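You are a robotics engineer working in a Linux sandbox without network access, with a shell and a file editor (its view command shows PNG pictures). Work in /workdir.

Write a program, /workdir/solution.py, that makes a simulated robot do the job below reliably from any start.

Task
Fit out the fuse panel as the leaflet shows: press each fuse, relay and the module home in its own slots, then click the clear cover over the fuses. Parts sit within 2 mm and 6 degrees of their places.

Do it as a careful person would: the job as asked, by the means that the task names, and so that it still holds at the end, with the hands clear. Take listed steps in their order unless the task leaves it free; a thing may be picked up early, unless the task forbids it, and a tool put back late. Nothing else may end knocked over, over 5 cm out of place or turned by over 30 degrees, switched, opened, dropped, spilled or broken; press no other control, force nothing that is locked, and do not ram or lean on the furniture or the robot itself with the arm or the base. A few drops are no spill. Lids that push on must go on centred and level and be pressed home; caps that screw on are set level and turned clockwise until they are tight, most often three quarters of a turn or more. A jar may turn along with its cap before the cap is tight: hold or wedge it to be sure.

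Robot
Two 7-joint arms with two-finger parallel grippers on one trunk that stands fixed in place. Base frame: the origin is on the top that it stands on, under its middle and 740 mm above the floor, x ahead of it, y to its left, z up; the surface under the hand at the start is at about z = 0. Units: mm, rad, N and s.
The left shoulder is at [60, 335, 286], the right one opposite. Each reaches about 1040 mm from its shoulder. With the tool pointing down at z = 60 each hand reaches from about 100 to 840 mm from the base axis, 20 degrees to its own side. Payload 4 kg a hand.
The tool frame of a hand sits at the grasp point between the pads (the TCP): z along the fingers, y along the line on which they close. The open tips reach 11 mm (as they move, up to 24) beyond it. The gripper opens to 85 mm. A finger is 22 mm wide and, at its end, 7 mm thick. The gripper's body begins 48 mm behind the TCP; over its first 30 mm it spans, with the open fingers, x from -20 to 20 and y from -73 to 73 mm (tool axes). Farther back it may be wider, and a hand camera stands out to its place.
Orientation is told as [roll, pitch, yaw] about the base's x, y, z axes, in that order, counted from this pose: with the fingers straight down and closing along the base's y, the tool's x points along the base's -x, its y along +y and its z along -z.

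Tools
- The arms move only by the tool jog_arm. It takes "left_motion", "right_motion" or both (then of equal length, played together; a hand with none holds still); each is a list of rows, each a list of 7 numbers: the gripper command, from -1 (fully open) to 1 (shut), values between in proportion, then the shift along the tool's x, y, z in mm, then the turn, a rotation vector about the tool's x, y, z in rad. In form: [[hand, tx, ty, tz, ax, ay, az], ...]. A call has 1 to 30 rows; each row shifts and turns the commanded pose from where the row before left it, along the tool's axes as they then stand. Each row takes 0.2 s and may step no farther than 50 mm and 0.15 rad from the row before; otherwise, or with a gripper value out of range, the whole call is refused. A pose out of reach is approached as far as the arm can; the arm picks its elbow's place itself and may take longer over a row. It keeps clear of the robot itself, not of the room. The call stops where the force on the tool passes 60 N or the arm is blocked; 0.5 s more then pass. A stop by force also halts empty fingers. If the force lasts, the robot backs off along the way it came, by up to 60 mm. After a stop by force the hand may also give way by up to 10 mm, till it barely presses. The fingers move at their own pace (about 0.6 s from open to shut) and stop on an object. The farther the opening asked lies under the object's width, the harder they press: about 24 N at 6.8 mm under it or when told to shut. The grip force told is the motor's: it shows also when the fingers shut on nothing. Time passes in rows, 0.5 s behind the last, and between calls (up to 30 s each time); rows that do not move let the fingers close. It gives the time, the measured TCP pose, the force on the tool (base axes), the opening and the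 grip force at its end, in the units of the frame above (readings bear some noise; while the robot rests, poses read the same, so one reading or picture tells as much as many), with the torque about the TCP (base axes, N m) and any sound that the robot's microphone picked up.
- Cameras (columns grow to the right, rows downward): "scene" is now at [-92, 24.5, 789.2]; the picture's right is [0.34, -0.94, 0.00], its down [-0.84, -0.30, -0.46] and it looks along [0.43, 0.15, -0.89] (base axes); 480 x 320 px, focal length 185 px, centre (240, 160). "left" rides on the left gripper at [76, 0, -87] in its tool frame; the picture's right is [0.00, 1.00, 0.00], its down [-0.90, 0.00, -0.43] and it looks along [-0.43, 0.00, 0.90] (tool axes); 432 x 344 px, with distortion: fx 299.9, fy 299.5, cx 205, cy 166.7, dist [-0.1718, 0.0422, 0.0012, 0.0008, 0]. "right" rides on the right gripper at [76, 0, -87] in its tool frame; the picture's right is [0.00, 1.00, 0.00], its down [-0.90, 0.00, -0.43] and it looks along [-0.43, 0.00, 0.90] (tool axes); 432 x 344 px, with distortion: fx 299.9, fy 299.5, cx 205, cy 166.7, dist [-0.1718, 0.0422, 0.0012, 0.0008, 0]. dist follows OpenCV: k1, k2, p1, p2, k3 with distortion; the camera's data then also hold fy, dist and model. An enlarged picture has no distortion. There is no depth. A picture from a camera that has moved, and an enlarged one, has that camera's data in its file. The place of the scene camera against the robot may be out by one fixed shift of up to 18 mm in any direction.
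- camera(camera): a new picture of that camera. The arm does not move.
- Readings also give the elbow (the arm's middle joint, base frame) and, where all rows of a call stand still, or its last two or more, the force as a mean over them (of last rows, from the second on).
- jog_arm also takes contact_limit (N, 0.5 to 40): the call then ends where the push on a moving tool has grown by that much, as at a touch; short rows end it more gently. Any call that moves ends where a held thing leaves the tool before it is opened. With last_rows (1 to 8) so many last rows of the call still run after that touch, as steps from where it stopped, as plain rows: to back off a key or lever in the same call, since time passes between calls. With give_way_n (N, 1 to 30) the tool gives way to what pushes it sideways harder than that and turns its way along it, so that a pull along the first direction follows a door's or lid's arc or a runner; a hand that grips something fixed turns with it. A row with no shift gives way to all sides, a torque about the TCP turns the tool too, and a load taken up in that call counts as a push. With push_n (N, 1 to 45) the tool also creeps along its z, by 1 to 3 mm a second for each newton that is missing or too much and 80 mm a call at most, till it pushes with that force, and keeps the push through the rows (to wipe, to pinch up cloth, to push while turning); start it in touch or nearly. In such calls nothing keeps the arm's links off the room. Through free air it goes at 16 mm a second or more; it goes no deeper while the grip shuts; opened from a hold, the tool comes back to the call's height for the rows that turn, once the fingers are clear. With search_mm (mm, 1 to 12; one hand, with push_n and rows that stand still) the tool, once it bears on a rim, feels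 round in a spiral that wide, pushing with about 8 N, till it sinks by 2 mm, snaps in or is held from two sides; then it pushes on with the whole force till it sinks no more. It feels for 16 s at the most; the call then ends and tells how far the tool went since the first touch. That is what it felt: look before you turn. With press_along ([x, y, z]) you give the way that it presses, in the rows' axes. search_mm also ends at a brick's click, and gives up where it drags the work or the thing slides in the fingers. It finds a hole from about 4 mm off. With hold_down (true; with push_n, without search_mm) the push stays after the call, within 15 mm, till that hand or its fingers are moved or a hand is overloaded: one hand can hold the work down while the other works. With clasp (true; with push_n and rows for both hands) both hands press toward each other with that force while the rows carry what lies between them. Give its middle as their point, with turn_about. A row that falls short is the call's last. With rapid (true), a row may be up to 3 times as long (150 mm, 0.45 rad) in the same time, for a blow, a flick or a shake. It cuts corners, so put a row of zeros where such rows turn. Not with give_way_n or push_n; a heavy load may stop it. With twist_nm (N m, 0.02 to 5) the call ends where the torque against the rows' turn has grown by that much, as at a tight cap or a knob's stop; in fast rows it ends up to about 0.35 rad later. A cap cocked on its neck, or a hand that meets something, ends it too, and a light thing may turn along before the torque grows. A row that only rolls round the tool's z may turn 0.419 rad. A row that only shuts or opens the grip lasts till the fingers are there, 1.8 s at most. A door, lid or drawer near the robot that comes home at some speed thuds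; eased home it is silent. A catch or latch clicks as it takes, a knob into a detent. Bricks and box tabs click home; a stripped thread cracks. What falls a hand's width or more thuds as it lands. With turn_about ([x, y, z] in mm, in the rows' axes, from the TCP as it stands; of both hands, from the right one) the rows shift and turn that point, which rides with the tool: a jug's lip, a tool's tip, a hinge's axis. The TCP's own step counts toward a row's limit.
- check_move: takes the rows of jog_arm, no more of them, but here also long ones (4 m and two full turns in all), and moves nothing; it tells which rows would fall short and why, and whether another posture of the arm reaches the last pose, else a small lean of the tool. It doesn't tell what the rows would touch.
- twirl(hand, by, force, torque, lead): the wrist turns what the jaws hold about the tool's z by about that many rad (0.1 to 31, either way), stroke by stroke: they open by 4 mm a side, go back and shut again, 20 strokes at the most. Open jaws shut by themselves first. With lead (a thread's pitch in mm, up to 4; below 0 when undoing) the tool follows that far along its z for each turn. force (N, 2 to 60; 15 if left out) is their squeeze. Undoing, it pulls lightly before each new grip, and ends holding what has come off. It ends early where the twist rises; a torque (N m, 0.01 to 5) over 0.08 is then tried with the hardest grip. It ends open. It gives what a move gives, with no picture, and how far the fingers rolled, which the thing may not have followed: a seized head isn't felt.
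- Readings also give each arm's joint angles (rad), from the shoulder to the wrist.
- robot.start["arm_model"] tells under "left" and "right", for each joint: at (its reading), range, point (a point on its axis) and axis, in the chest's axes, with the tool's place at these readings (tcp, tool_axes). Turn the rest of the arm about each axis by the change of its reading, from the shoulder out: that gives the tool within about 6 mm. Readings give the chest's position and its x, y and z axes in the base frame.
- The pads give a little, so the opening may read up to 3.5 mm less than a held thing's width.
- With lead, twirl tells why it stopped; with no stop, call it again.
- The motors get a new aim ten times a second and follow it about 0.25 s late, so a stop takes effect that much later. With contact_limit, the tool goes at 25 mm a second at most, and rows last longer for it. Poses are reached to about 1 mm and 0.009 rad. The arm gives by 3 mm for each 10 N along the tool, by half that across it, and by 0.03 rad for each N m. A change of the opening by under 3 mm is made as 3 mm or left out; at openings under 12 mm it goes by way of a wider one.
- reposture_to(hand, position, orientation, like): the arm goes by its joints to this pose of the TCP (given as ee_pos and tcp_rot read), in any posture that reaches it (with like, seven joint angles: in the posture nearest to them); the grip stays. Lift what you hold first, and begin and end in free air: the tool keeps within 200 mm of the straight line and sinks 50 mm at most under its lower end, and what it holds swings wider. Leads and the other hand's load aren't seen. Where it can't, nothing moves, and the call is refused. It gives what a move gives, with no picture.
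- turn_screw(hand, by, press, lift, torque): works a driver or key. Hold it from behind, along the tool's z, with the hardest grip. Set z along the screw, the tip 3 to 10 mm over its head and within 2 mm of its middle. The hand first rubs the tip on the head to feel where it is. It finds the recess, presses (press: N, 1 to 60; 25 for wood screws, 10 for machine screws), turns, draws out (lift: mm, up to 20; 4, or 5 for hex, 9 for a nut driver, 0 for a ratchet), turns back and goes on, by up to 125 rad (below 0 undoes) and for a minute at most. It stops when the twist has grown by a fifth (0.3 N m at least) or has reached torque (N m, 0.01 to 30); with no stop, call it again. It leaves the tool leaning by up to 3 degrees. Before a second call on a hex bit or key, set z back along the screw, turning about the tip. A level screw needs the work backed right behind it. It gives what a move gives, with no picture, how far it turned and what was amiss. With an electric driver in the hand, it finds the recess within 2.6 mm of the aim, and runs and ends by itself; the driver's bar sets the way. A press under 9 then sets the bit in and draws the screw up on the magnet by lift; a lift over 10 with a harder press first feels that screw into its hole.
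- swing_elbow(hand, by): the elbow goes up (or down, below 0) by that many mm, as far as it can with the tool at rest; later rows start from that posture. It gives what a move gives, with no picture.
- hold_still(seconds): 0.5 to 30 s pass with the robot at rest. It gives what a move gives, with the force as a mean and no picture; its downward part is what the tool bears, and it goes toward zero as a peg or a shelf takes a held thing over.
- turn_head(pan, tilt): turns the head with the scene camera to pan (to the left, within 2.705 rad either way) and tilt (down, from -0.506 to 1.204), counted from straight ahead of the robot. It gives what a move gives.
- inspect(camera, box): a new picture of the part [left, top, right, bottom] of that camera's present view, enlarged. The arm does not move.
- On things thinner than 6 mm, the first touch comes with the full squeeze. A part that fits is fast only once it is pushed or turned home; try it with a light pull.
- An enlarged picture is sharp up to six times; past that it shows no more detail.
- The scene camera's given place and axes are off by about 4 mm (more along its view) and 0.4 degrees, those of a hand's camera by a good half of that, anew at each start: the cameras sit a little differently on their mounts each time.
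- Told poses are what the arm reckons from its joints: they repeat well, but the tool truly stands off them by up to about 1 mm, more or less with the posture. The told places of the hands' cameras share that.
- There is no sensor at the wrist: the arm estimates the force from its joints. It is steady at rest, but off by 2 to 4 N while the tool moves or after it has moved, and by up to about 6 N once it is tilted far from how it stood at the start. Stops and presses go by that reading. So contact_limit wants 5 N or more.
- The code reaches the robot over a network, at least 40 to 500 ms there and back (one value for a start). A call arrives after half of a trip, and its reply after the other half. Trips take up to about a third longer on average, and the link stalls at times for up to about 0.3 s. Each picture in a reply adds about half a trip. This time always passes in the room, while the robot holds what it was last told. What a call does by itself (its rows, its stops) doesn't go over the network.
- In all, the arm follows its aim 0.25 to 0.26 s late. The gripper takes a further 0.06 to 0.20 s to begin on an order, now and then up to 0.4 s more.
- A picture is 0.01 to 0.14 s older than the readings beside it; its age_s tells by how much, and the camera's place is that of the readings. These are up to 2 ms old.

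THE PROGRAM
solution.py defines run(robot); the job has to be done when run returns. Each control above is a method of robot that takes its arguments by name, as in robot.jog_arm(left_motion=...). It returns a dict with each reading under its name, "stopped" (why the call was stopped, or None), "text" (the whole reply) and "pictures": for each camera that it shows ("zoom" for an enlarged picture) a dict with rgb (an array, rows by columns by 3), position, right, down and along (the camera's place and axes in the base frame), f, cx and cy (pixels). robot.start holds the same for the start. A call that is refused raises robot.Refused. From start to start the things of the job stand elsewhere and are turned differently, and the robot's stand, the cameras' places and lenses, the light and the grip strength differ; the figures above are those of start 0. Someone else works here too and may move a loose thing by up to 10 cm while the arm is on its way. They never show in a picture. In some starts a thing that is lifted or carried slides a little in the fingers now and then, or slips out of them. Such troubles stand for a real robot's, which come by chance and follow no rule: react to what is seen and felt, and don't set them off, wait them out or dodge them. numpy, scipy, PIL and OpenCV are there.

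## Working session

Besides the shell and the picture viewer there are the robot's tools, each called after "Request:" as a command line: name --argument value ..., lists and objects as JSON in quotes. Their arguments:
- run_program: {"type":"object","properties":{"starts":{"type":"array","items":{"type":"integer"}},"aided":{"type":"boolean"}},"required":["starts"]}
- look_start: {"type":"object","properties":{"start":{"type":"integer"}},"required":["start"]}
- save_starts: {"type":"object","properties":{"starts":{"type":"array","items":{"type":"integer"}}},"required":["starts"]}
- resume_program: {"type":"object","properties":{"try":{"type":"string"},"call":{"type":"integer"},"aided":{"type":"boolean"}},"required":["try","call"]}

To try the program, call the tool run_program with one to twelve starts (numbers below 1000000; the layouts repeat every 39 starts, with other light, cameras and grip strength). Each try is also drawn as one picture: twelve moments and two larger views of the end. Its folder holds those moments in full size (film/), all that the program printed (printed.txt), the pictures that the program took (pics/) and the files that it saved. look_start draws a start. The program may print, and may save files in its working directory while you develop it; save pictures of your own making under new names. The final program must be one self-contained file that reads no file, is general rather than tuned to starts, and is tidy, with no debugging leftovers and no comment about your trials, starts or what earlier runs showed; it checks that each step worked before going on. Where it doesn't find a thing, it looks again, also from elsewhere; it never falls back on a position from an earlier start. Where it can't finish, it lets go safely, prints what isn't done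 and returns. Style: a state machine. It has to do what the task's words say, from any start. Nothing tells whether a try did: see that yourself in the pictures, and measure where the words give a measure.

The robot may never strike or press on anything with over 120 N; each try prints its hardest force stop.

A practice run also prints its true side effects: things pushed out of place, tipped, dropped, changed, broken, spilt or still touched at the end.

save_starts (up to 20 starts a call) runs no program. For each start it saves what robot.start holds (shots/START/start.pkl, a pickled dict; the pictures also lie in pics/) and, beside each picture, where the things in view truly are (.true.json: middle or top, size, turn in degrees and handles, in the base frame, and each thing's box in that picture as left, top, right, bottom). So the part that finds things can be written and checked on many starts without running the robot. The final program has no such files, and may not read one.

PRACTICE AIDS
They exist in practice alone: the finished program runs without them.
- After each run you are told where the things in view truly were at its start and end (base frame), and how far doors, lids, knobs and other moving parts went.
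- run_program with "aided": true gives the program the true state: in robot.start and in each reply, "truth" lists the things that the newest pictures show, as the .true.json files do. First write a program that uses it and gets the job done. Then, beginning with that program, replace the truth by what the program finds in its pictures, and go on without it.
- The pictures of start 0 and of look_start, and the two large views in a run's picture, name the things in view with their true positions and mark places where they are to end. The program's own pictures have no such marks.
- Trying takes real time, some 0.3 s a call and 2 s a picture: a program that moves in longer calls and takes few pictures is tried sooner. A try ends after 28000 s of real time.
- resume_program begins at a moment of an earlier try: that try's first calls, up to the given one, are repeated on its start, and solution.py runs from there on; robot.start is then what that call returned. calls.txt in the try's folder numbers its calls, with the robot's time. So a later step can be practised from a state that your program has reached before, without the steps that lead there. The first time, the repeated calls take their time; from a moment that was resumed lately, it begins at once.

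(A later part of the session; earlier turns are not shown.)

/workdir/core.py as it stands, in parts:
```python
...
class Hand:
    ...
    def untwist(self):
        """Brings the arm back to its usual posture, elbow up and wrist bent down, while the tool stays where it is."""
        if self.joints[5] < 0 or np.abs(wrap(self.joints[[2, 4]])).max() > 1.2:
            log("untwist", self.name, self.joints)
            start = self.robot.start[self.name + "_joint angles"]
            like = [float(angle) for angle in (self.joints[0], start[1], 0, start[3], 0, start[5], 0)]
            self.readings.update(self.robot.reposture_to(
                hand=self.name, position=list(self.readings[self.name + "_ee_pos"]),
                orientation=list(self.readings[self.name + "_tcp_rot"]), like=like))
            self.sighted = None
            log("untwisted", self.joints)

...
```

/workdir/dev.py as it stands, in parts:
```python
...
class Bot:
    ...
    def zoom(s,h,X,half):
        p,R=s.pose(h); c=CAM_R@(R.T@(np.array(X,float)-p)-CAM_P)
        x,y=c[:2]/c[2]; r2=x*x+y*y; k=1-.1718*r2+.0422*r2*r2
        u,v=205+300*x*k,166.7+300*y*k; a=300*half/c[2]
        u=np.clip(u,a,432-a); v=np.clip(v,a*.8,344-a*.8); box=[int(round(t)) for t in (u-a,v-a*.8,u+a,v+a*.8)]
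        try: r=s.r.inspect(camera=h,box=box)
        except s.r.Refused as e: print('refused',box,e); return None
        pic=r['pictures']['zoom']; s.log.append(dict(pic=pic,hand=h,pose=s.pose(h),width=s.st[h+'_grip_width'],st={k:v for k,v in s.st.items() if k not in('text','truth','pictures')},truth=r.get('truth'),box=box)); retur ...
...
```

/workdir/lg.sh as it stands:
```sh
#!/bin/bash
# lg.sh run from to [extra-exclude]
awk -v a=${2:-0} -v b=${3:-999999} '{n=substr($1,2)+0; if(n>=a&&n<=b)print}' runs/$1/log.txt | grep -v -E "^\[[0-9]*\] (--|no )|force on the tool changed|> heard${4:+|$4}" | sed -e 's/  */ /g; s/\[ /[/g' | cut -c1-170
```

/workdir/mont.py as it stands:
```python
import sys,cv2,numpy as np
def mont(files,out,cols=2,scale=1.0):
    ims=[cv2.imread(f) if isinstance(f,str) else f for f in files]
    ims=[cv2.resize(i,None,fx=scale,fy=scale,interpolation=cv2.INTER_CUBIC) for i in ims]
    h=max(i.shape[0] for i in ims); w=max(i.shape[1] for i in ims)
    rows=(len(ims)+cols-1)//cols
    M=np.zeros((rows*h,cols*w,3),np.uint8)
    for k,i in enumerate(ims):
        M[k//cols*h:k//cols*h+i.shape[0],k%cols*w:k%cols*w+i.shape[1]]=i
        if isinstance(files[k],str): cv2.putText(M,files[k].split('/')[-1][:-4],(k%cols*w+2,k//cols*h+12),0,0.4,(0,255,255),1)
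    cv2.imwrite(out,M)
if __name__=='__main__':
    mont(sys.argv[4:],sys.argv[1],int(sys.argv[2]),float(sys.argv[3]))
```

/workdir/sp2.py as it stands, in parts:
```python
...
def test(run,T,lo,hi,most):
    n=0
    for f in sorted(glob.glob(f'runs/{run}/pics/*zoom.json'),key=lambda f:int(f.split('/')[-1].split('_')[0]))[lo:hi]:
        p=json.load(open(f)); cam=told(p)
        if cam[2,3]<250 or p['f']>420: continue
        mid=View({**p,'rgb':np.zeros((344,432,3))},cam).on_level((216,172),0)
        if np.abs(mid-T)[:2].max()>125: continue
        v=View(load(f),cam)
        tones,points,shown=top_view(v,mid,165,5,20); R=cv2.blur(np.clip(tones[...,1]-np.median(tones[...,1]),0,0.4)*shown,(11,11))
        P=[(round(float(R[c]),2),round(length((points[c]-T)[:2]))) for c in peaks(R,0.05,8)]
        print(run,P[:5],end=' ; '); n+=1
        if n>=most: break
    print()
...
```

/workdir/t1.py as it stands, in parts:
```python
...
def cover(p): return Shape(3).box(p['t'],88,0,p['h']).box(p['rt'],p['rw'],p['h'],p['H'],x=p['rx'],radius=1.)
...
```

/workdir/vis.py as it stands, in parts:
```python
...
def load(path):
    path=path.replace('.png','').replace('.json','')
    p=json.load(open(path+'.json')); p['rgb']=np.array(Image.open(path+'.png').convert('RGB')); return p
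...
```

```bash
cd /workdir; for s in 431 448 452; do echo "## $s"; n=$(grep -m1 "===== fuse cover" runs/060_start$s/log.txt | sed 's/\].*//; s/\[//'); ./lg.sh 060_start$s $n 99999 "unreached|meet|rolls" | cut -c1-135 | head -44; done
```

```text
## 431
[821] pressed 0.27 ['snap']
[821] ===== fuse cover
[822] grasp left plug 1.2 8.0 20.0 0.24
[825] above #200 s=0.88 k=0.81 [0.49 -0.64 -0.11 -0.01 -0.43 0.22]
[830] width 8.1 [-1. -0.3 0.6] 33.8 [-0.32 0.47 -0.3 ] [-1.56 0.61 -0.41 2.33 0.34 0.68 2.77]
[833] > stopped in row 14 (left hand): the held thing left the tool; the commanded pose is now the measured one
[833] SETBACK fuse cover show the left hand did not get where it was sent (stopped in row 14 (left hand): the held thing left the tool;
[835] ===== fuse cover
[1284] SETBACK fuse cover seek the part is nowhere to be seen
[1286] ===== fuse cover
[1465] FOUND cover grey [218.18 0.23 48. ] p=0.16 [548. 725. 19.] #542 s=0.62 k=0.51 [555.3 725.04 34.5 -174.9 -2.89 34.55]
[1465] SETBACK fuse cover make_room there is no way to take the part
[1467] ===== fuse cover
[1576] FOUND cover grey [217.14 0.22 48.5 ] p=0.16 [548. 726. 19.] #581 s=0.61 k=0.51 [555. 725.52 34.67 -174.99 -2.86 34.22]
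[1576] SETBACK fuse cover make_room there is no way to take the part
[1578] ===== fuse cover
[2096] untwist left [-1.83 0.43 -1.54 1.63 0.43 1.51 -0.44]
[2097] untwisted [-1.25 0.11 -0.56 1.64 0.06 1.42 -0.01]
[2136] SETBACK fuse cover seek the part is nowhere to be seen
[2138] ===== fuse cover
[2534] SETBACK fuse cover seek the part is nowhere to be seen
[2536] ===== fuse cover
[2560] FOUND cover grey [218.18 0.23 47. ] p=0.16 [548. 726. 19.] #1014 s=0.61 k=0.51 [555.02 725.26 34.82 -174.97 -2.96 34.05]
[2560] SETBACK fuse cover make_room there is no way to take the part
[2562] ===== fuse cover
[2584] FOUND cover grey [212.73 0.23 48. ] p=0.20 [548. 726. 19.] #1024 s=0.62 k=0.51 [555.68 725.39 33.99 -175.09 -2.8 33.93]
[2584] SETBACK fuse cover make_room there is no way to take the part
[2586] ===== fuse cover
[2608] FOUND cover grey [215. 0.23 52. ] p=0.15 [549. 726. 19.] #1034 s=0.61 k=0.52 [555.21 725.16 34.93 -174.95 -2.91 34.24]
[2609] SETBACK fuse cover make_room there is no way to take the part
[2611] ===== fuse cover
[2633] FOUND cover grey [216. 0.21 47. ] p=0.16 [549. 725. 19.] #1045 s=0.63 k=0.51 [555.9 725.32 33.94 -175.03 -2.77 34.06]
[2633] SETBACK fuse cover make_room there is no way to take the part
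[2635] ===== fuse cover
[2657] FOUND cover grey [212.73 0.22 50. ] p=0.19 [549. 725. 19.] #1055 s=0.62 k=0.53 [555.8 725.23 34. -174.94 -2.85 34.3 ]
[2657] SETBACK fuse cover make_room there is no way to take the part
[2659] ===== fuse cover
[2682] FOUND cover grey [212.73 0.22 51. ] p=0.19 [549. 726. 19.] #1066 s=0.62 k=0.51 [555.54 725.36 34.3 -175.01 -2.85 33.87]
[2682] SETBACK fuse cover make_room there is no way to take the part
[2684] ===== fuse cover
[2706] FOUND cover grey [218.18 0.23 47. ] p=0.19 [549. 726. 19.] #1076 s=0.62 k=0.51 [555.63 725.25 34.5 -174.91 -2.91 34.39]
[2706] SETBACK fuse cover make_room there is no way to take the part
[2708] ===== fuse cover
[2730] FOUND cover grey [216. 0.22 45. ] p=0.18 [549. 726. 19.] #1086 s=0.62 k=0.53 [555.46 725.33 34.44 -174.91 -2.88 34.28]
## 448
[1046] pressed -0.68 ['snap']
[1046] ===== fuse cover
[1049] grasp left plug 0 8.0 20.0 0.28
[1052] above #222 s=0.82 k=0.81 [-0.27 1.14 0.55 0.26 0.12 -0.12]
[1057] width 7.9 [0.4 0.9 2.1] 27.0 [0.81 0.2 0.14] [-0.11 0.6 -0.11 2.04 0.13 0.5 -1.51]
[1065] taker pads #223 s=0.72 k=0.00 [0.48 0.38 -0.79 0. -0.01 -0. ]
[1065] held left grey [52.5 0.08 102. ] #224 s=0.44 k=0.37 [-0.07 0.42 -0.48 0.73 0.1 -0.02]
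[1065] own ref c=0.54 #225 s=0.67 k=0.69 [0.01 -0. 1.2 -0.9 0.01 -0.11]
[1068] untwist right [0.32 0.1 1.21 1.68 -0.1 1.43 0.2 ]
[1069] untwisted [-0.16 0.07 0.66 1.66 -0.04 1.43 0.12]
[1072] own c=0.03/0.54 #226 s=0.11 k=0.31 [0. 0. 0. 0. 0. 0.]
[1080] taker pads #227 s=0.70 k=0.00 [-0.28 0.15 -0.31 0. 0. 0. ]
[1080] held left grey [52.5 0.08 99. ] #228 s=0.45 k=0.41 [-0.01 -0.68 -5.98 -0.42 -0.03 0.04]
[1080] own ref c=0.55 #229 s=0.63 k=0.62 [0.01 -0. 0.74 -0.46 0.01 -0.05]
[1085] > stopped in row 17 (left hand): the held thing left the tool; the commanded pose is now the measured one
[1085] SETBACK fuse cover plug the left hand did not get where it was sent (stopped in row 17 (left hand): the held thing left the tool
[1087] ===== fuse cover
[1137] FOUND cover grey [220.8 0.38 66. ] p=0.16 [331. 199. 52.] #252 s=0.59 k=0.39 [333.02 199.04 34.98 0.49 -6.96 -0.8 ]
[1140] grasp right plug 0 8.0 20.0 0.29
[1143] above #253 s=0.65 k=0.19 [-31.83 -6.78 -7.98 -17.63 -4.12 -178.27]
[1147] ===== fuse cover
[1148] grasp right plug 0 8.0 20.0 0.24
[1151] above #254 s=0.59 k=0.38 [-0.22 13.14 -1.15 -1.11 -0.7 0.32]
[1155] ===== fuse cover
[1156] grasp right plug 0 8.0 20.0 0.28
[1159] above #255 s=0.61 k=0.59 [6.35 -14.34 16.09 -120.31 -3.53 129.89]
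[1163] ===== fuse cover
[1164] grasp right fetch 15.07 35.0 47.0 0.4
[1167] above #256 s=0.59 k=0.56 [5.14 -12.61 -0.26 0.26 -0.14 -0.93]
[1173] ===== fuse cover
[1174] grasp right fetch 10.97 35.0 47.0 0.32
[1177] above #259 s=0.53 k=0.50 [1.01 -6.65 -0.31 -0.47 0.67 4.03]
[1182] width 0.0 [-0.7 -0.6 3.3] 19.1 [1.14 2.15 -0.78] [0.47 0.77 -0.58 1.98 0.08 0.05 0.66]
[1183] SETBACK fuse cover pick the fingers did not shut on the part
[1185] ===== fuse cover
[1261] untwist left [-2.83 -0.44 -1.51 1.62 -0.44 1.56 0.64]
[1262] untwisted [-1.74 0.25 -1.23 1.62 0.24 1.45 -0.21]
[1287] untwist left [-1.75 0.25 -1.26 1.62 0.25 1.44 -0.23]
[1288] untwisted [-1.21 0.11 -0.52 1.63 0.06 1.42 -0.02]
[1408] FOUND cover grey [210. 0.14 141. ] p=0.00 [91. -334. 44.] #366 s=0.77 k=0.84 [73.31 -334.58 43.65 69.4 67.99 69.77]
[1408] SETBACK fuse cover make_room there is no way to take the part
[1410] ===== fuse cover
[1594] untwist right [0.4 0.15 1.34 1.68 -0.15 1.43 0.26]
[1595] untwisted [-0.18 0.07 0.63 1.66 -0.04 1.42 0.12]
## 452
[753] pressed 0.95 ['snap']
[753] ===== fuse cover
[756] untwist right [0.47 0.21 1.5 1.68 -0.21 1.45 0.35]
[757] untwisted [-0.09 0.08 0.74 1.67 -0.06 1.42 0.14]
[758] grasp left plug 0 8.0 20.0 0.28
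[761] above #188 s=0.88 k=0.82 [-0.52 -0.09 -0.03 0.63 -0.35 0.06]
[766] width 8.0 [1.8 0.1 1.4] 42.6 [-0.25 -0.36 -0.52] [-0.07 0.55 -0.17 2.18 0.2 0.43 1.18]
[774] taker pads #189 s=0.74 k=0.00 [0.96 -0.08 0.18 -0. 0.02 0.01]
[774] held left grey [38.57 0.12 120. ] #190 s=0.53 k=0.41 [-0.03 1.42 0.45 0.41 0.01 -0.06]
[774] own ref c=0.56 #191 s=0.68 k=0.67 [-0.03 0.04 0.19 -0.04 0.02 -0.05]
[780] own c=0.11/0.56 #192 s=0.16 k=0.43 [0. 0. 0. 0. 0. 0.]
[783] > stopped in row 8 (left hand): the held thing left the tool; the commanded pose is now the measured one
[783] SETBACK fuse cover show the left hand did not get where it was sent (stopped in row 8 (left hand): the held thing left the tool; 
[785] ===== fuse cover
[948] FOUND cover grey [39.13 0.32 144. ] p=0.14 [533. -38. 32.] #257 s=0.56 k=0.45 [550.26 -37.99 26.17 120.02 -5.14 -131.22]
[948] SETBACK fuse cover make_room there is no way to take the part
[950] ===== fuse cover
[1068] FOUND cover grey [35.58 0.42 207. ] p=0.06 [377. -47. 47.] #293 s=0.57 k=0.61 [371.35 -49.46 27.26 -9.27 19.4 -1.75]
[1071] grasp left plug 0 8.0 20.0 0.3
[1074] above #294 s=0.53 k=0.52 [20.32 8.71 -25.1 7.97 -21.55 2.04]
[1078] ===== fuse cover
[1079] grasp left plug 0 8.0 20.0 0.28
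[1082] above #295 s=0.51 k=0.55 [-27.31 -10.49 40.08 -176.62 2.16 0.5 ]
[1086] ===== fuse cover
[1090] grasp left fetch 24.5 55.6 67.6 0.4
[1093] above #296 s=0.30 k=0.49 [-20.26 158.74 24.62 117.07 119.88 -14.58]
[1093] SETBACK fuse cover pick the part is no longer there
[1095] ===== fuse cover
[1163] untwist right [0.3 0.13 1.22 1.68 -0.12 1.43 0.23]
[1164] untwisted [-0.2 0.08 0.61 1.67 -0.05 1.42 0.12]
[1247] FOUND cover grey [210. 0.05 131. ] p=0.36 [228. 77. 56.] #358 s=0.74 k=0.83 [210.66 77.38 56.29 1.06 89.95 0.99]
[1250] grasp right fetch 15.07 35.0 47.0 0.24
[1253] above #359 s=0.53 k=0.78 [11.01 7.83 3.3 -0.04 4.53 0.49]
[1257] ===== fuse cover
[1257] SETBACK fuse cover make_room there is no way to take the part
[1259] ===== fuse cover
[1395] FOUND cover grey [204. 0.05 94. ] p=0.34 [236. 195. 40.] #407 s=0.86 k=0.40 [235.26 195.19 56.37 179.62 -0.14 2.39]
[1396] grasp left fetch 24.9 55.6 67.6 0.32
[1399] above #408 s=0.49 k=0.53 [22.65 -2.18 37.17 173.83 0.72 5.1 ]
[1403] ===== fuse cover
[1406] grasp right plug 0 8.0 20.0 0.28
[1409] above #409 s=0.50 k=0.55 [1.02 -2.03 20.3 4.1 -17.23 -178.76]
[1415] ===== fuse cover
[1416] grasp right plug 0 8.0 20.0 0.28
```

```bash
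cd /workdir && cat > near.py <<'E'
"""near.py RUN x y z first_pic n [maxoff]: zoom pics that look at a place"""
import sys,json,glob,re,numpy as np,cv2
from mont import mont
run=sys.argv[1]; P=np.array(list(map(float,sys.argv[2:5]))); first,n=int(sys.argv[5]),int(sys.argv[6])
out=[];seen=[]
for f in sorted(glob.glob(f'runs/{run}/pics/*zoom.json'),key=lambda f:int(re.findall(r'(\d+)_zoom',f)[0])):
    k=int(re.findall(r'(\d+)_zoom',f)[0])
    if k<first: continue
    p=json.load(open(f)); d=P-p['position']; z=d@p['along']
    if z<10: continue
    u,v=p['cx']+p['f']*(d@p['right'])/z,p['cy']+p['f']*(d@p['down'])/z
    r=55*p['f']/z
    if r*.8<u<432-r*.8 and r*.6<v<344-r*.6 and r>70 and all(np.linalg.norm(np.subtract(p['position'],s))>25 for s in seen):
        seen.append(p['position']); out.append(f.replace('json','png'))
        if len(out)>=n: break
print(*out)
E
A=$(python near.py 060_start431 210 423 36 880 4); B=$(python near.py 060_start448 331 199 52 1130 4); C=$(python near.py 060_start452 287 123 69 830 4); echo $A; echo $B; echo $C; python mont.py v/a.png 4 0.85 $A $B $C; for s in 431 448 452; do grep -h "cover" runs/060_start$s/log.txt | grep -c FOUND; done; sed -n 1,59p src/40_models.py | grep -n -A14 "def cover_shape\|class Kind"
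```

```text
runs/060_start431/pics/901_zoom.png runs/060_start431/pics/941_zoom.png runs/060_start431/pics/1011_zoom.png runs/060_start431/pics/1024_zoom.png
runs/060_start448/pics/1151_zoom.png runs/060_start448/pics/1155_zoom.png runs/060_start448/pics/1199_zoom.png runs/060_start448/pics/1205_zoom.png
runs/060_start452/pics/831_zoom.png runs/060_start452/pics/873_zoom.png runs/060_start452/pics/945_zoom.png runs/060_start452/pics/973_zoom.png
14
43
25
14:class Kind:
15-    """What is known of one sort of part: its model, its body's size, how far its contacts reach, the turns about its
16-    axis in which it may lie, how much of its body the picking and the plugging hand cover, and how far from home its
17-    seat begins to resist."""
18-
19-    def __init__(self, shape, size, reach, rolls, pick_cover, plug_cover, stall):
20-        self.shape, self.size, self.reach, self.rolls = shape, np.array(size, float), reach, rolls
21-        self.pick_cover, self.plug_cover, self.stall = pick_cover, plug_cover, stall
22-        self.height = self.size[2]
23-        self.centre = np.array([0, 0, self.height / 2])
24-        self.flips = [turn(Z, angle) for angle in ((0, PI) if len(rolls) == 1 else (0,))]
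25-        self.radius = length(shape.corners - self.centre).max()
26-
27-
28-def with_blades(shape, blades, *measures):
--
55:def cover_shape():
56-    return Shape(3.0, clear=True).box(55.6, 87.6, 0, 23).box(8, 48, 23, 35, radius=1.0, key=True)
57-
58-
59-FUSE = Kind(fuse_shape(), (4.4, 18.3, 12.3), 6.5, [0], 5.0, 5.5, 4.7)
```

View /workdir/v/a.png

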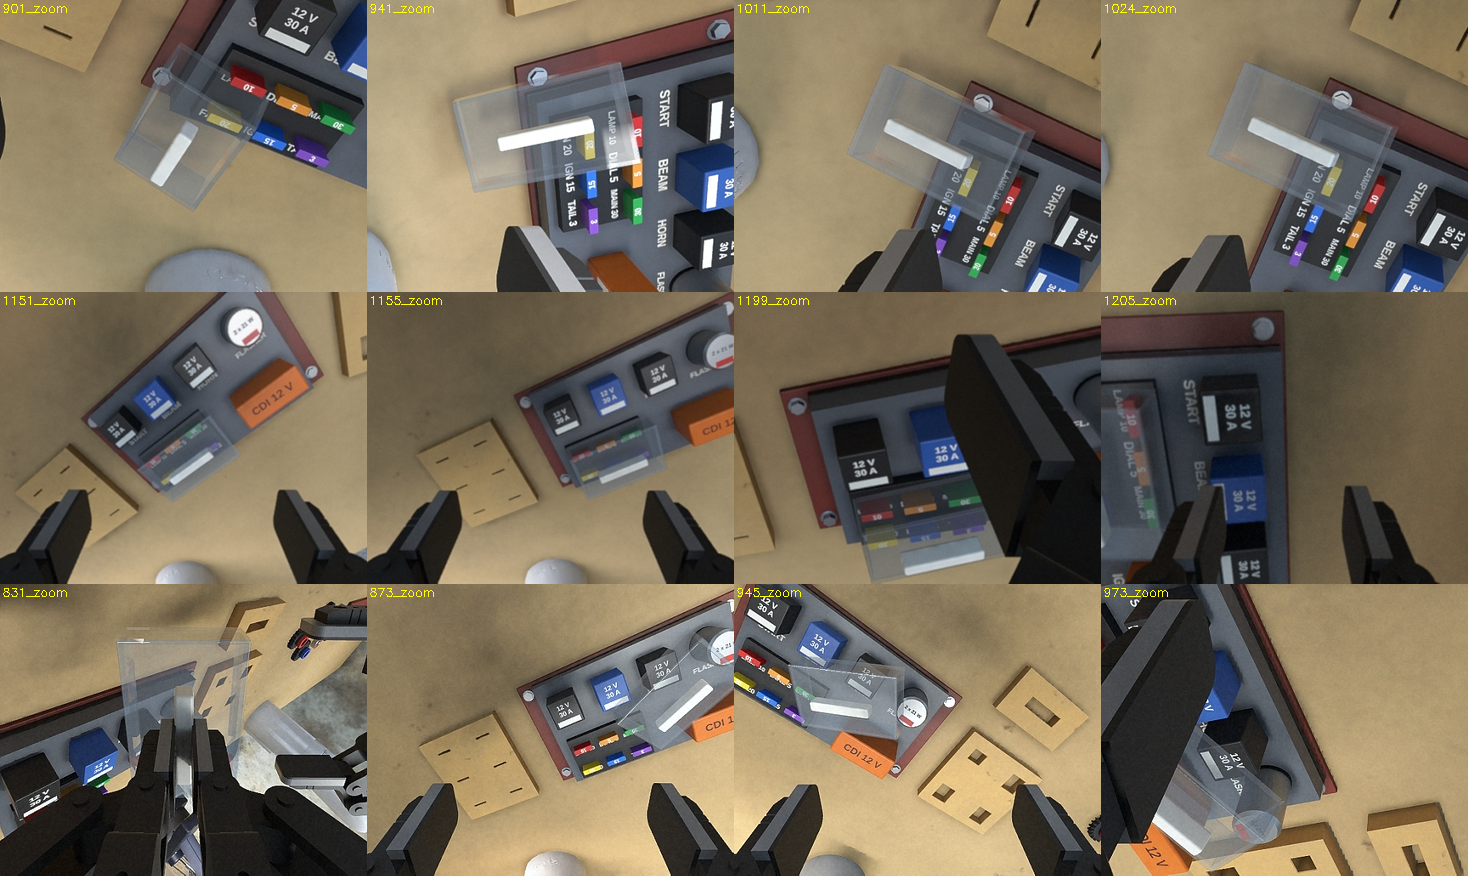

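```bash
cd /workdir
for f in runs/0[3-6]*/log.txt; do n=$(grep -c "SETBACK fuse cover.*\(left the tool\|left the fingers\|come up\)" $f); [ $n -gt 0 ] && echo "$(echo $f|cut -d/ -f2) $n $(grep END $f | cut -c1-50) $(grep -A400 -m1 'SETBACK fuse cover.*\(left the tool\|left the fingers\|come up\)' $f | grep -m1 'FOUND cover' | sed 's/.*p=\S* //' | cut -c1-18)"; done; grep -c "fuse cover:" runs/05[25]*/printed.txt | grep -v ":0"; head -c 500 runs/060_start431/pics/901_zoom.json; echo; cat src/30_fit.py
```

```text
031_start50 1 [990] END [] 1589.9 [('fuse cover', 61.0)] [174. 486.  24.] #
037_start26 1 [3043] END ['fuse cover'] 3591.7 [] [513. 459.  34.] #
040_start64 1 [841] END [] 1338.0 [('fuse cover', 61.0)] [397.  52.  23.] #
042_start104 1 [1228] END [] 2101.9 [('fuse cover', 61.0)] [336. 180.  18.] #
046_start142 1 [1481] END [] 1945.4 [('fuse cover', 62.0)] [402.  42.  18.] #
048_start162 1 [903] END [] 1260.6 [('fuse cover', 60.0)] [360. 221.  19.] #
053_start77 1 [1089] END [] 1673.0 [('fuse cover', 60.0)] [253. 695.  28.] #
054_start199 2 [1365] END [] 1887.9 [('fuse cover', 59.0)] [341. 282.  28.] #
054_start209 1 [808] END [] 1153.8 [('fuse cover', 61.0)] [395.  76.  18.] #
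056_start394 1 [954] END [] 1535.2 [('fuse cover', 61.0)] [382. 176.  18.] #
060_start431 1 [3207] END ['fuse cover'] 3929.5 [('fuse cover', 3 [548. 725.  19.] #
060_start448 1 [8289] END ['fuse cover'] 8182.4 [('fuse cover', 4 [331. 199.  52.] #
060_start452 1 [3992] END ['fuse cover'] 4941.9 [('fuse cover', 6 [533. -38.  32.] #
runs/052_start29/printed.txt:1
runs/052_start31/printed.txt:1
{"position": [413.2, 514.7, 286.6], "right": [0.4534, -0.8913, 0.0028], "down": [-0.8038, -0.4075, 0.4333], "along": [-0.3851, -0.1987, -0.9013], "f": 694.1, "cx": 234.1, "cy": -35.6, "age_s": 0.072}


# --------------------------------------------------------------------------------------- fitting models to pictures

class View:
    """An undistorted picture with its camera's pose and the things known to stand in front of it."""

    def __init__(self, picture, camera, blockers=()):
        self.rgb = np.ascontiguousarray(picture["rgb"])
        self.focal = picture["f"]
        self.centre = np.array([picture["cx"], picture["cy"]]) - 0.5
        self.camera = camera
        self.blockers = list(blockers)
        self.size = np.array(self.rgb.shape[1::-1])
        red, green, blue = np.moveaxis(np.log(self.rgb.astype(np.float32) + 18), 2, 0)
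        self.tones = np.dstack([(red + green + blue) / 3, 1.2 * (red - green), 1.2 * (blue - (red + green) / 2)])
        self.blurs = {}

    @property
    def eye(self):
        return self.camera[:3, 3]

    def moved(self, by, blockers=()):
        """The same view told in another frame, with further blockers given in that frame."""
        view = copy.copy(self)
        view.camera = by @ self.camera
        view.blockers = [(shape, by @ where) for shape, where in self.blockers] + list(blockers)
        return view

    def blurred(self, sigma):
        if sigma not in self.blurs:
            self.blurs[sigma] = cv2.GaussianBlur(self.tones, (0, 0), sigma)
        return self.blurs[sigma]

    def project(self, points):
        local = (np.asarray(points, float) - self.eye) @ self.camera[:3, :3]
        return self.centre + self.focal * local[..., :2] / np.maximum(local[..., 2:], 1)

    def pixel_size(self, points):
        return (points - self.eye) @ self.camera[:3, 2] / self.focal

    def on_level(self, pixels, height):
        """Where the rays through these pixels meet a horizontal plane."""
        slopes = (np.asarray(pixels, float) - self.centre) / self.focal
        rays = np.concatenate([slopes, np.ones_like(slopes[..., :1])], -1) @ self.camera[:3, :3].T
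        return self.eye + rays * (height - self.eye[2]) / np.minimum(rays[..., 2:], -1e-3)

    def shows(self, points, border=3):
        pixels = self.project(points)
        clear = ((pixels > border) & (pixels < self.size - 1 - border)).all(1)
        for shape, where in self.blockers:
            back = inverse(where)
            clear &= ~shape.hides(apply(back, points), apply(back, self.eye), 0.8)
        return clear

    def edges_of(self, shape, where):
        """Points, pixels, pixel normals, weights and key flags of a model's visible edge samples."""
        points, along, weights, keys = shape.seen_from(apply(inverse(where), self.eye))
        points = apply(where, points)
        clear = self.shows(points)
        points, along = points[clear], along[clear] @ where[:3, :3].T
        pixels = self.project(points)
        run = self.project(points + 0.1 * along) - pixels
        weights = weights[clear] * np.minimum(1, length(run) * 10 * self.pixel_size(points))
        return points, pixels, unit(run[:, ::-1] * (1, -1)), weights, keys[clear]

    def find_edges(self, pixels, normals, reach):
        """For each sample the offset along its normal to the likeliest edge within reach, and its strength (0 to 1)."""
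        sigma = 1.2 if reach < 9 else 2.0
        steps = np.arange(-int(reach) - 3, int(reach) + 4)
        across = pixels[:, None] + steps[:, None] * normals[:, None]
        along = normals[:, None, ::-1] * (1, -1)
        lanes = [cv2.remap(self.blurred(sigma), (across + along * side).astype(np.float32), None, cv2.INTER_LINEAR,
                           borderMode=cv2.BORDER_REPLICATE) for side in (-2, 0, 2)]
        profile = sum(lanes) / 3
        slope = length(profile[:, 2:] - profile[:, :-2])
        skew = length(lanes[2] - lanes[0])[:, 2:-2] / 2
        before, peak, after = slope[:, :-2], slope[:, 1:-1], slope[:, 2:]
        height = np.maximum(peak - 0.7 * skew, 0) * sigma / 1.2
        strength = height ** 2 / (height ** 2 + 0.035 ** 2) * ((peak >= before) & (peak > after))
        merit = strength * (height + 1e-6) ** 0.25 * np.exp(-0.5 * (steps[2:-2] / (0.6 * reach)) ** 2)
        best = np.arange(len(pixels)), merit.argmax(1)
        curve = np.maximum(2 * peak[best] - before[best] - after[best], 1e-6)
        return steps[2:-2][best[1]] + np.clip((after[best] - before[best]) / (2 * curve), -0.5, 0.5), strength[best]


class Fit:
    """A fitted pose, with the share of its edges that the pictures bear out: of all, of the contacts' and of those
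    that run across the picture."""

    def __init__(self, shape, views, where):
        self.pose = where
        rows = [np.zeros((4, 0))]
        for view in views:
            points, pixels, normals, weight, key = view.edges_of(shape, where)
            if len(points):
                slack = max(1.0, 0.22 / view.pixel_size(points).mean())
                offsets, strengths = view.find_edges(pixels, normals, 2 * slack)
                hits = strengths * np.exp(-0.5 * (offsets / slack) ** 2)
                rows.append([hits, weight, weight * key, weight * (np.abs(normals[:, 1]) > 0.8)])
        hits, *weights = np.hstack(rows)
        self.score, self.key_score, self.cross_score = weights @ hits / (np.sum(weights, 1) + (3, 1, 1))
        self.merit = self.score + 0.5 * self.key_score


def refine(shape, views, guess, spread, reach=2.0, prior=None):
    """Pulls a model onto the edges within `reach` mm. `spread` tells how far it may stray from the prior pose:
    three shifts and three turns, along the axes of the views' frame."""
    prior = guess if prior is None else prior
    leeway = np.diag(np.asarray(spread, float) ** 2)
    leeway[3:, 3:] += shape.rolling ** 2 * np.outer(guess[:3, 2], guess[:3, 2])
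    where, stiffness = guess, np.linalg.inv(leeway)
    for span in (reach, reach, reach / 2, reach / 4, 0.0):
        matches = []
        for view in views:
            points, pixels, normals, weights, _ = view.edges_of(shape, where)
            if len(points) < 4:
                continue
            size = view.pixel_size(points).mean()
            pixel_span = max(span / size, 0.35 / size, 2.5)
            offsets, strengths = view.find_edges(pixels, normals, pixel_span)
            targets = pixels + offsets[:, None] * normals
            planes = np.column_stack([normals, -((targets - view.centre) * normals).sum(1) / view.focal])
            weights = weights * strengths * min(1, 40 / weights.sum()) / max(0.1, 0.5 * size) ** 2
            matches.append((apply(inverse(where), points), unit(planes) @ view.camera[:3, :3].T,
                            np.tile(view.eye, (len(points), 1)), weights, np.full(len(points), pixel_span * size)))
        if not matches:
            break
        local, planes, eyes, weights, spans = (np.concatenate(column) for column in zip(*matches))
        for tightness in (0.6, 0.4, 0.3):
            points, pivot = apply(where, local), apply(where, shape.middle)
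            misses = ((points - eyes) * planes).sum(1)
            trust = weights / (1 + (misses / (tightness * spans)) ** 2) ** 2
            slopes = np.hstack([planes, np.cross(points - pivot, planes)])
            strayed = np.r_[pivot - apply(prior, shape.middle), rotvec(where[:3, :3] @ prior[:3, :3].T)]
            step = -np.linalg.solve(slopes.T * trust @ slopes + stiffness,
                                    slopes.T @ (trust * misses) + stiffness @ strayed)
            where = pose(pivot + step[:3]) @ turn(step[3:], 1) @ pose(-pivot) @ where
    return Fit(shape, views, where)


def edge_maps(view, shrink, border):
    """Edge strength in eight directions, on a smaller copy of the picture with an empty border."""
    small = cv2.resize(view.blurred(1.2), None, fx=shrink, fy=shrink, interpolation=cv2.INTER_AREA)
    by_x, by_y = (cv2.Sobel(small, cv2.CV_32F, i, 1 - i) / 8 for i in (1, 0))
    xx, xy, yy = (by_x * by_x).sum(2), (by_x * by_y).sum(2), (by_y * by_y).sum(2)
    maps = []
    for angle in np.arange(8) * PI / 8:
        across = np.maximum(xx * np.cos(angle) ** 2 + xy * np.sin(2 * angle) + yy * np.sin(angle) ** 2, 0)
        height = np.maximum(np.sqrt(across) - 1.3 * np.sqrt(np.maximum(xx + yy - across, 0)), 0)
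        strength = cv2.GaussianBlur((height / (height + 0.035)).astype(np.float32), (0, 0), 0.9)
        maps.append(np.pad(strength, border))
    return np.array(maps)


def search(shape, views, guesses, radius, spread, slide=Z, keep=6):
    """Slides each guessed pose by up to `radius` across the plane normal to `slide`, and refines the best ones."""
    view, grain = views[0], length(np.ptp(shape.corners, axis=0)) / 70
    size = view.pixel_size(apply(guesses[0], shape.middle))
    shrink = min(1.0, size / grain)
    border = int(radius * shrink / size) + 2
    maps = edge_maps(view, shrink, border)
    moves = np.array([move for move in itertools.product(range(1 - border, border), repeat=2)
                      if np.hypot(*move) < border])
    ranked = []
    for guess in guesses:
        _, pixels, normals, weights, _ = view.edges_of(shape, guess)
        if weights.sum() < 8:
            continue
        cells = np.round((pixels + 0.5) * shrink - 0.5).astype(int) + border
        sectors = np.round(np.arctan2(normals[:, 1], normals[:, 0]) * 8 / PI).astype(int) % 8
        index = (sectors * maps.shape[1] + cells[:, 1]) * maps.shape[2] + cells[:, 0]
        scores = weights @ maps.take(index[:, None] + moves @ (1, maps.shape[2]), mode="clip") / weights.sum()
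        middle = apply(guess, shape.middle)
        ray = view.camera[:3, :3] @ np.r_[(view.project(middle) + moves[scores.argmax()] / shrink - view.centre)
                                          / view.focal, 1]
        landed = view.eye + ray * ((middle - view.eye) @ slide) / (ray @ slide)
        ranked.append((scores.max(), pose(landed - middle) @ guess))
    ranked.sort(key=lambda entry: -entry[0])
    fits = [refine(shape, views, guess, spread, 3 * grain) for _, guess in ranked[:keep]]
    return sorted(fits, key=lambda fit: -fit.merit) or [Fit(shape, [], guesses[0])]
```

```bash
cd /workdir && ls && wc -l src/*.py && cat build.sh
```

```text
__pycache__
build.sh
col.py
col2.py
col3.py
col4.py
core.py
cov.py
dev.py
dev_main.py
dev_resume.py
dev_skill.py
devlog.py
e.py
e1.py
e2.py
e3.py
ed.py
endview.py
fake.py
final.py
foot.py
geo.py
hues.py
lg.sh
mont.py
mounts.pkl
near.py
ov.sh
pads.pkl
pads.py
pads2.py
pads3.py
pads4.py
pc.pkl
pcov.py
pics
runs
sb.sh
sbs.sh
sheet.py
shots
sock.py
sol_v1.py
sol_v2.py
sol_v3.py
solution.py
sp.py
sp2.py
sq.sh
src
st2.py
start0
stats.py
t1.py
t10.py
t11.py
t2.py
t3.py
t4.py
t5.py
t6.py
t7.py
t9.py
t_drag.py
tr.py
v
vis.py
    86 src/10_math.py
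   127 src/20_shape.py
   181 src/30_fit.py
   193 src/40_models.py
   247 src/50_hand.py
   162 src/60_bench.py
   139 src/65_spot.py
   141 src/70_grasp.py
   279 src/80_job.py
   297 src/85_pick.py
   147 src/90_plug.py
  1999 total
#!/bin/bash
cd /workdir; cat src/*.py > core.py
```

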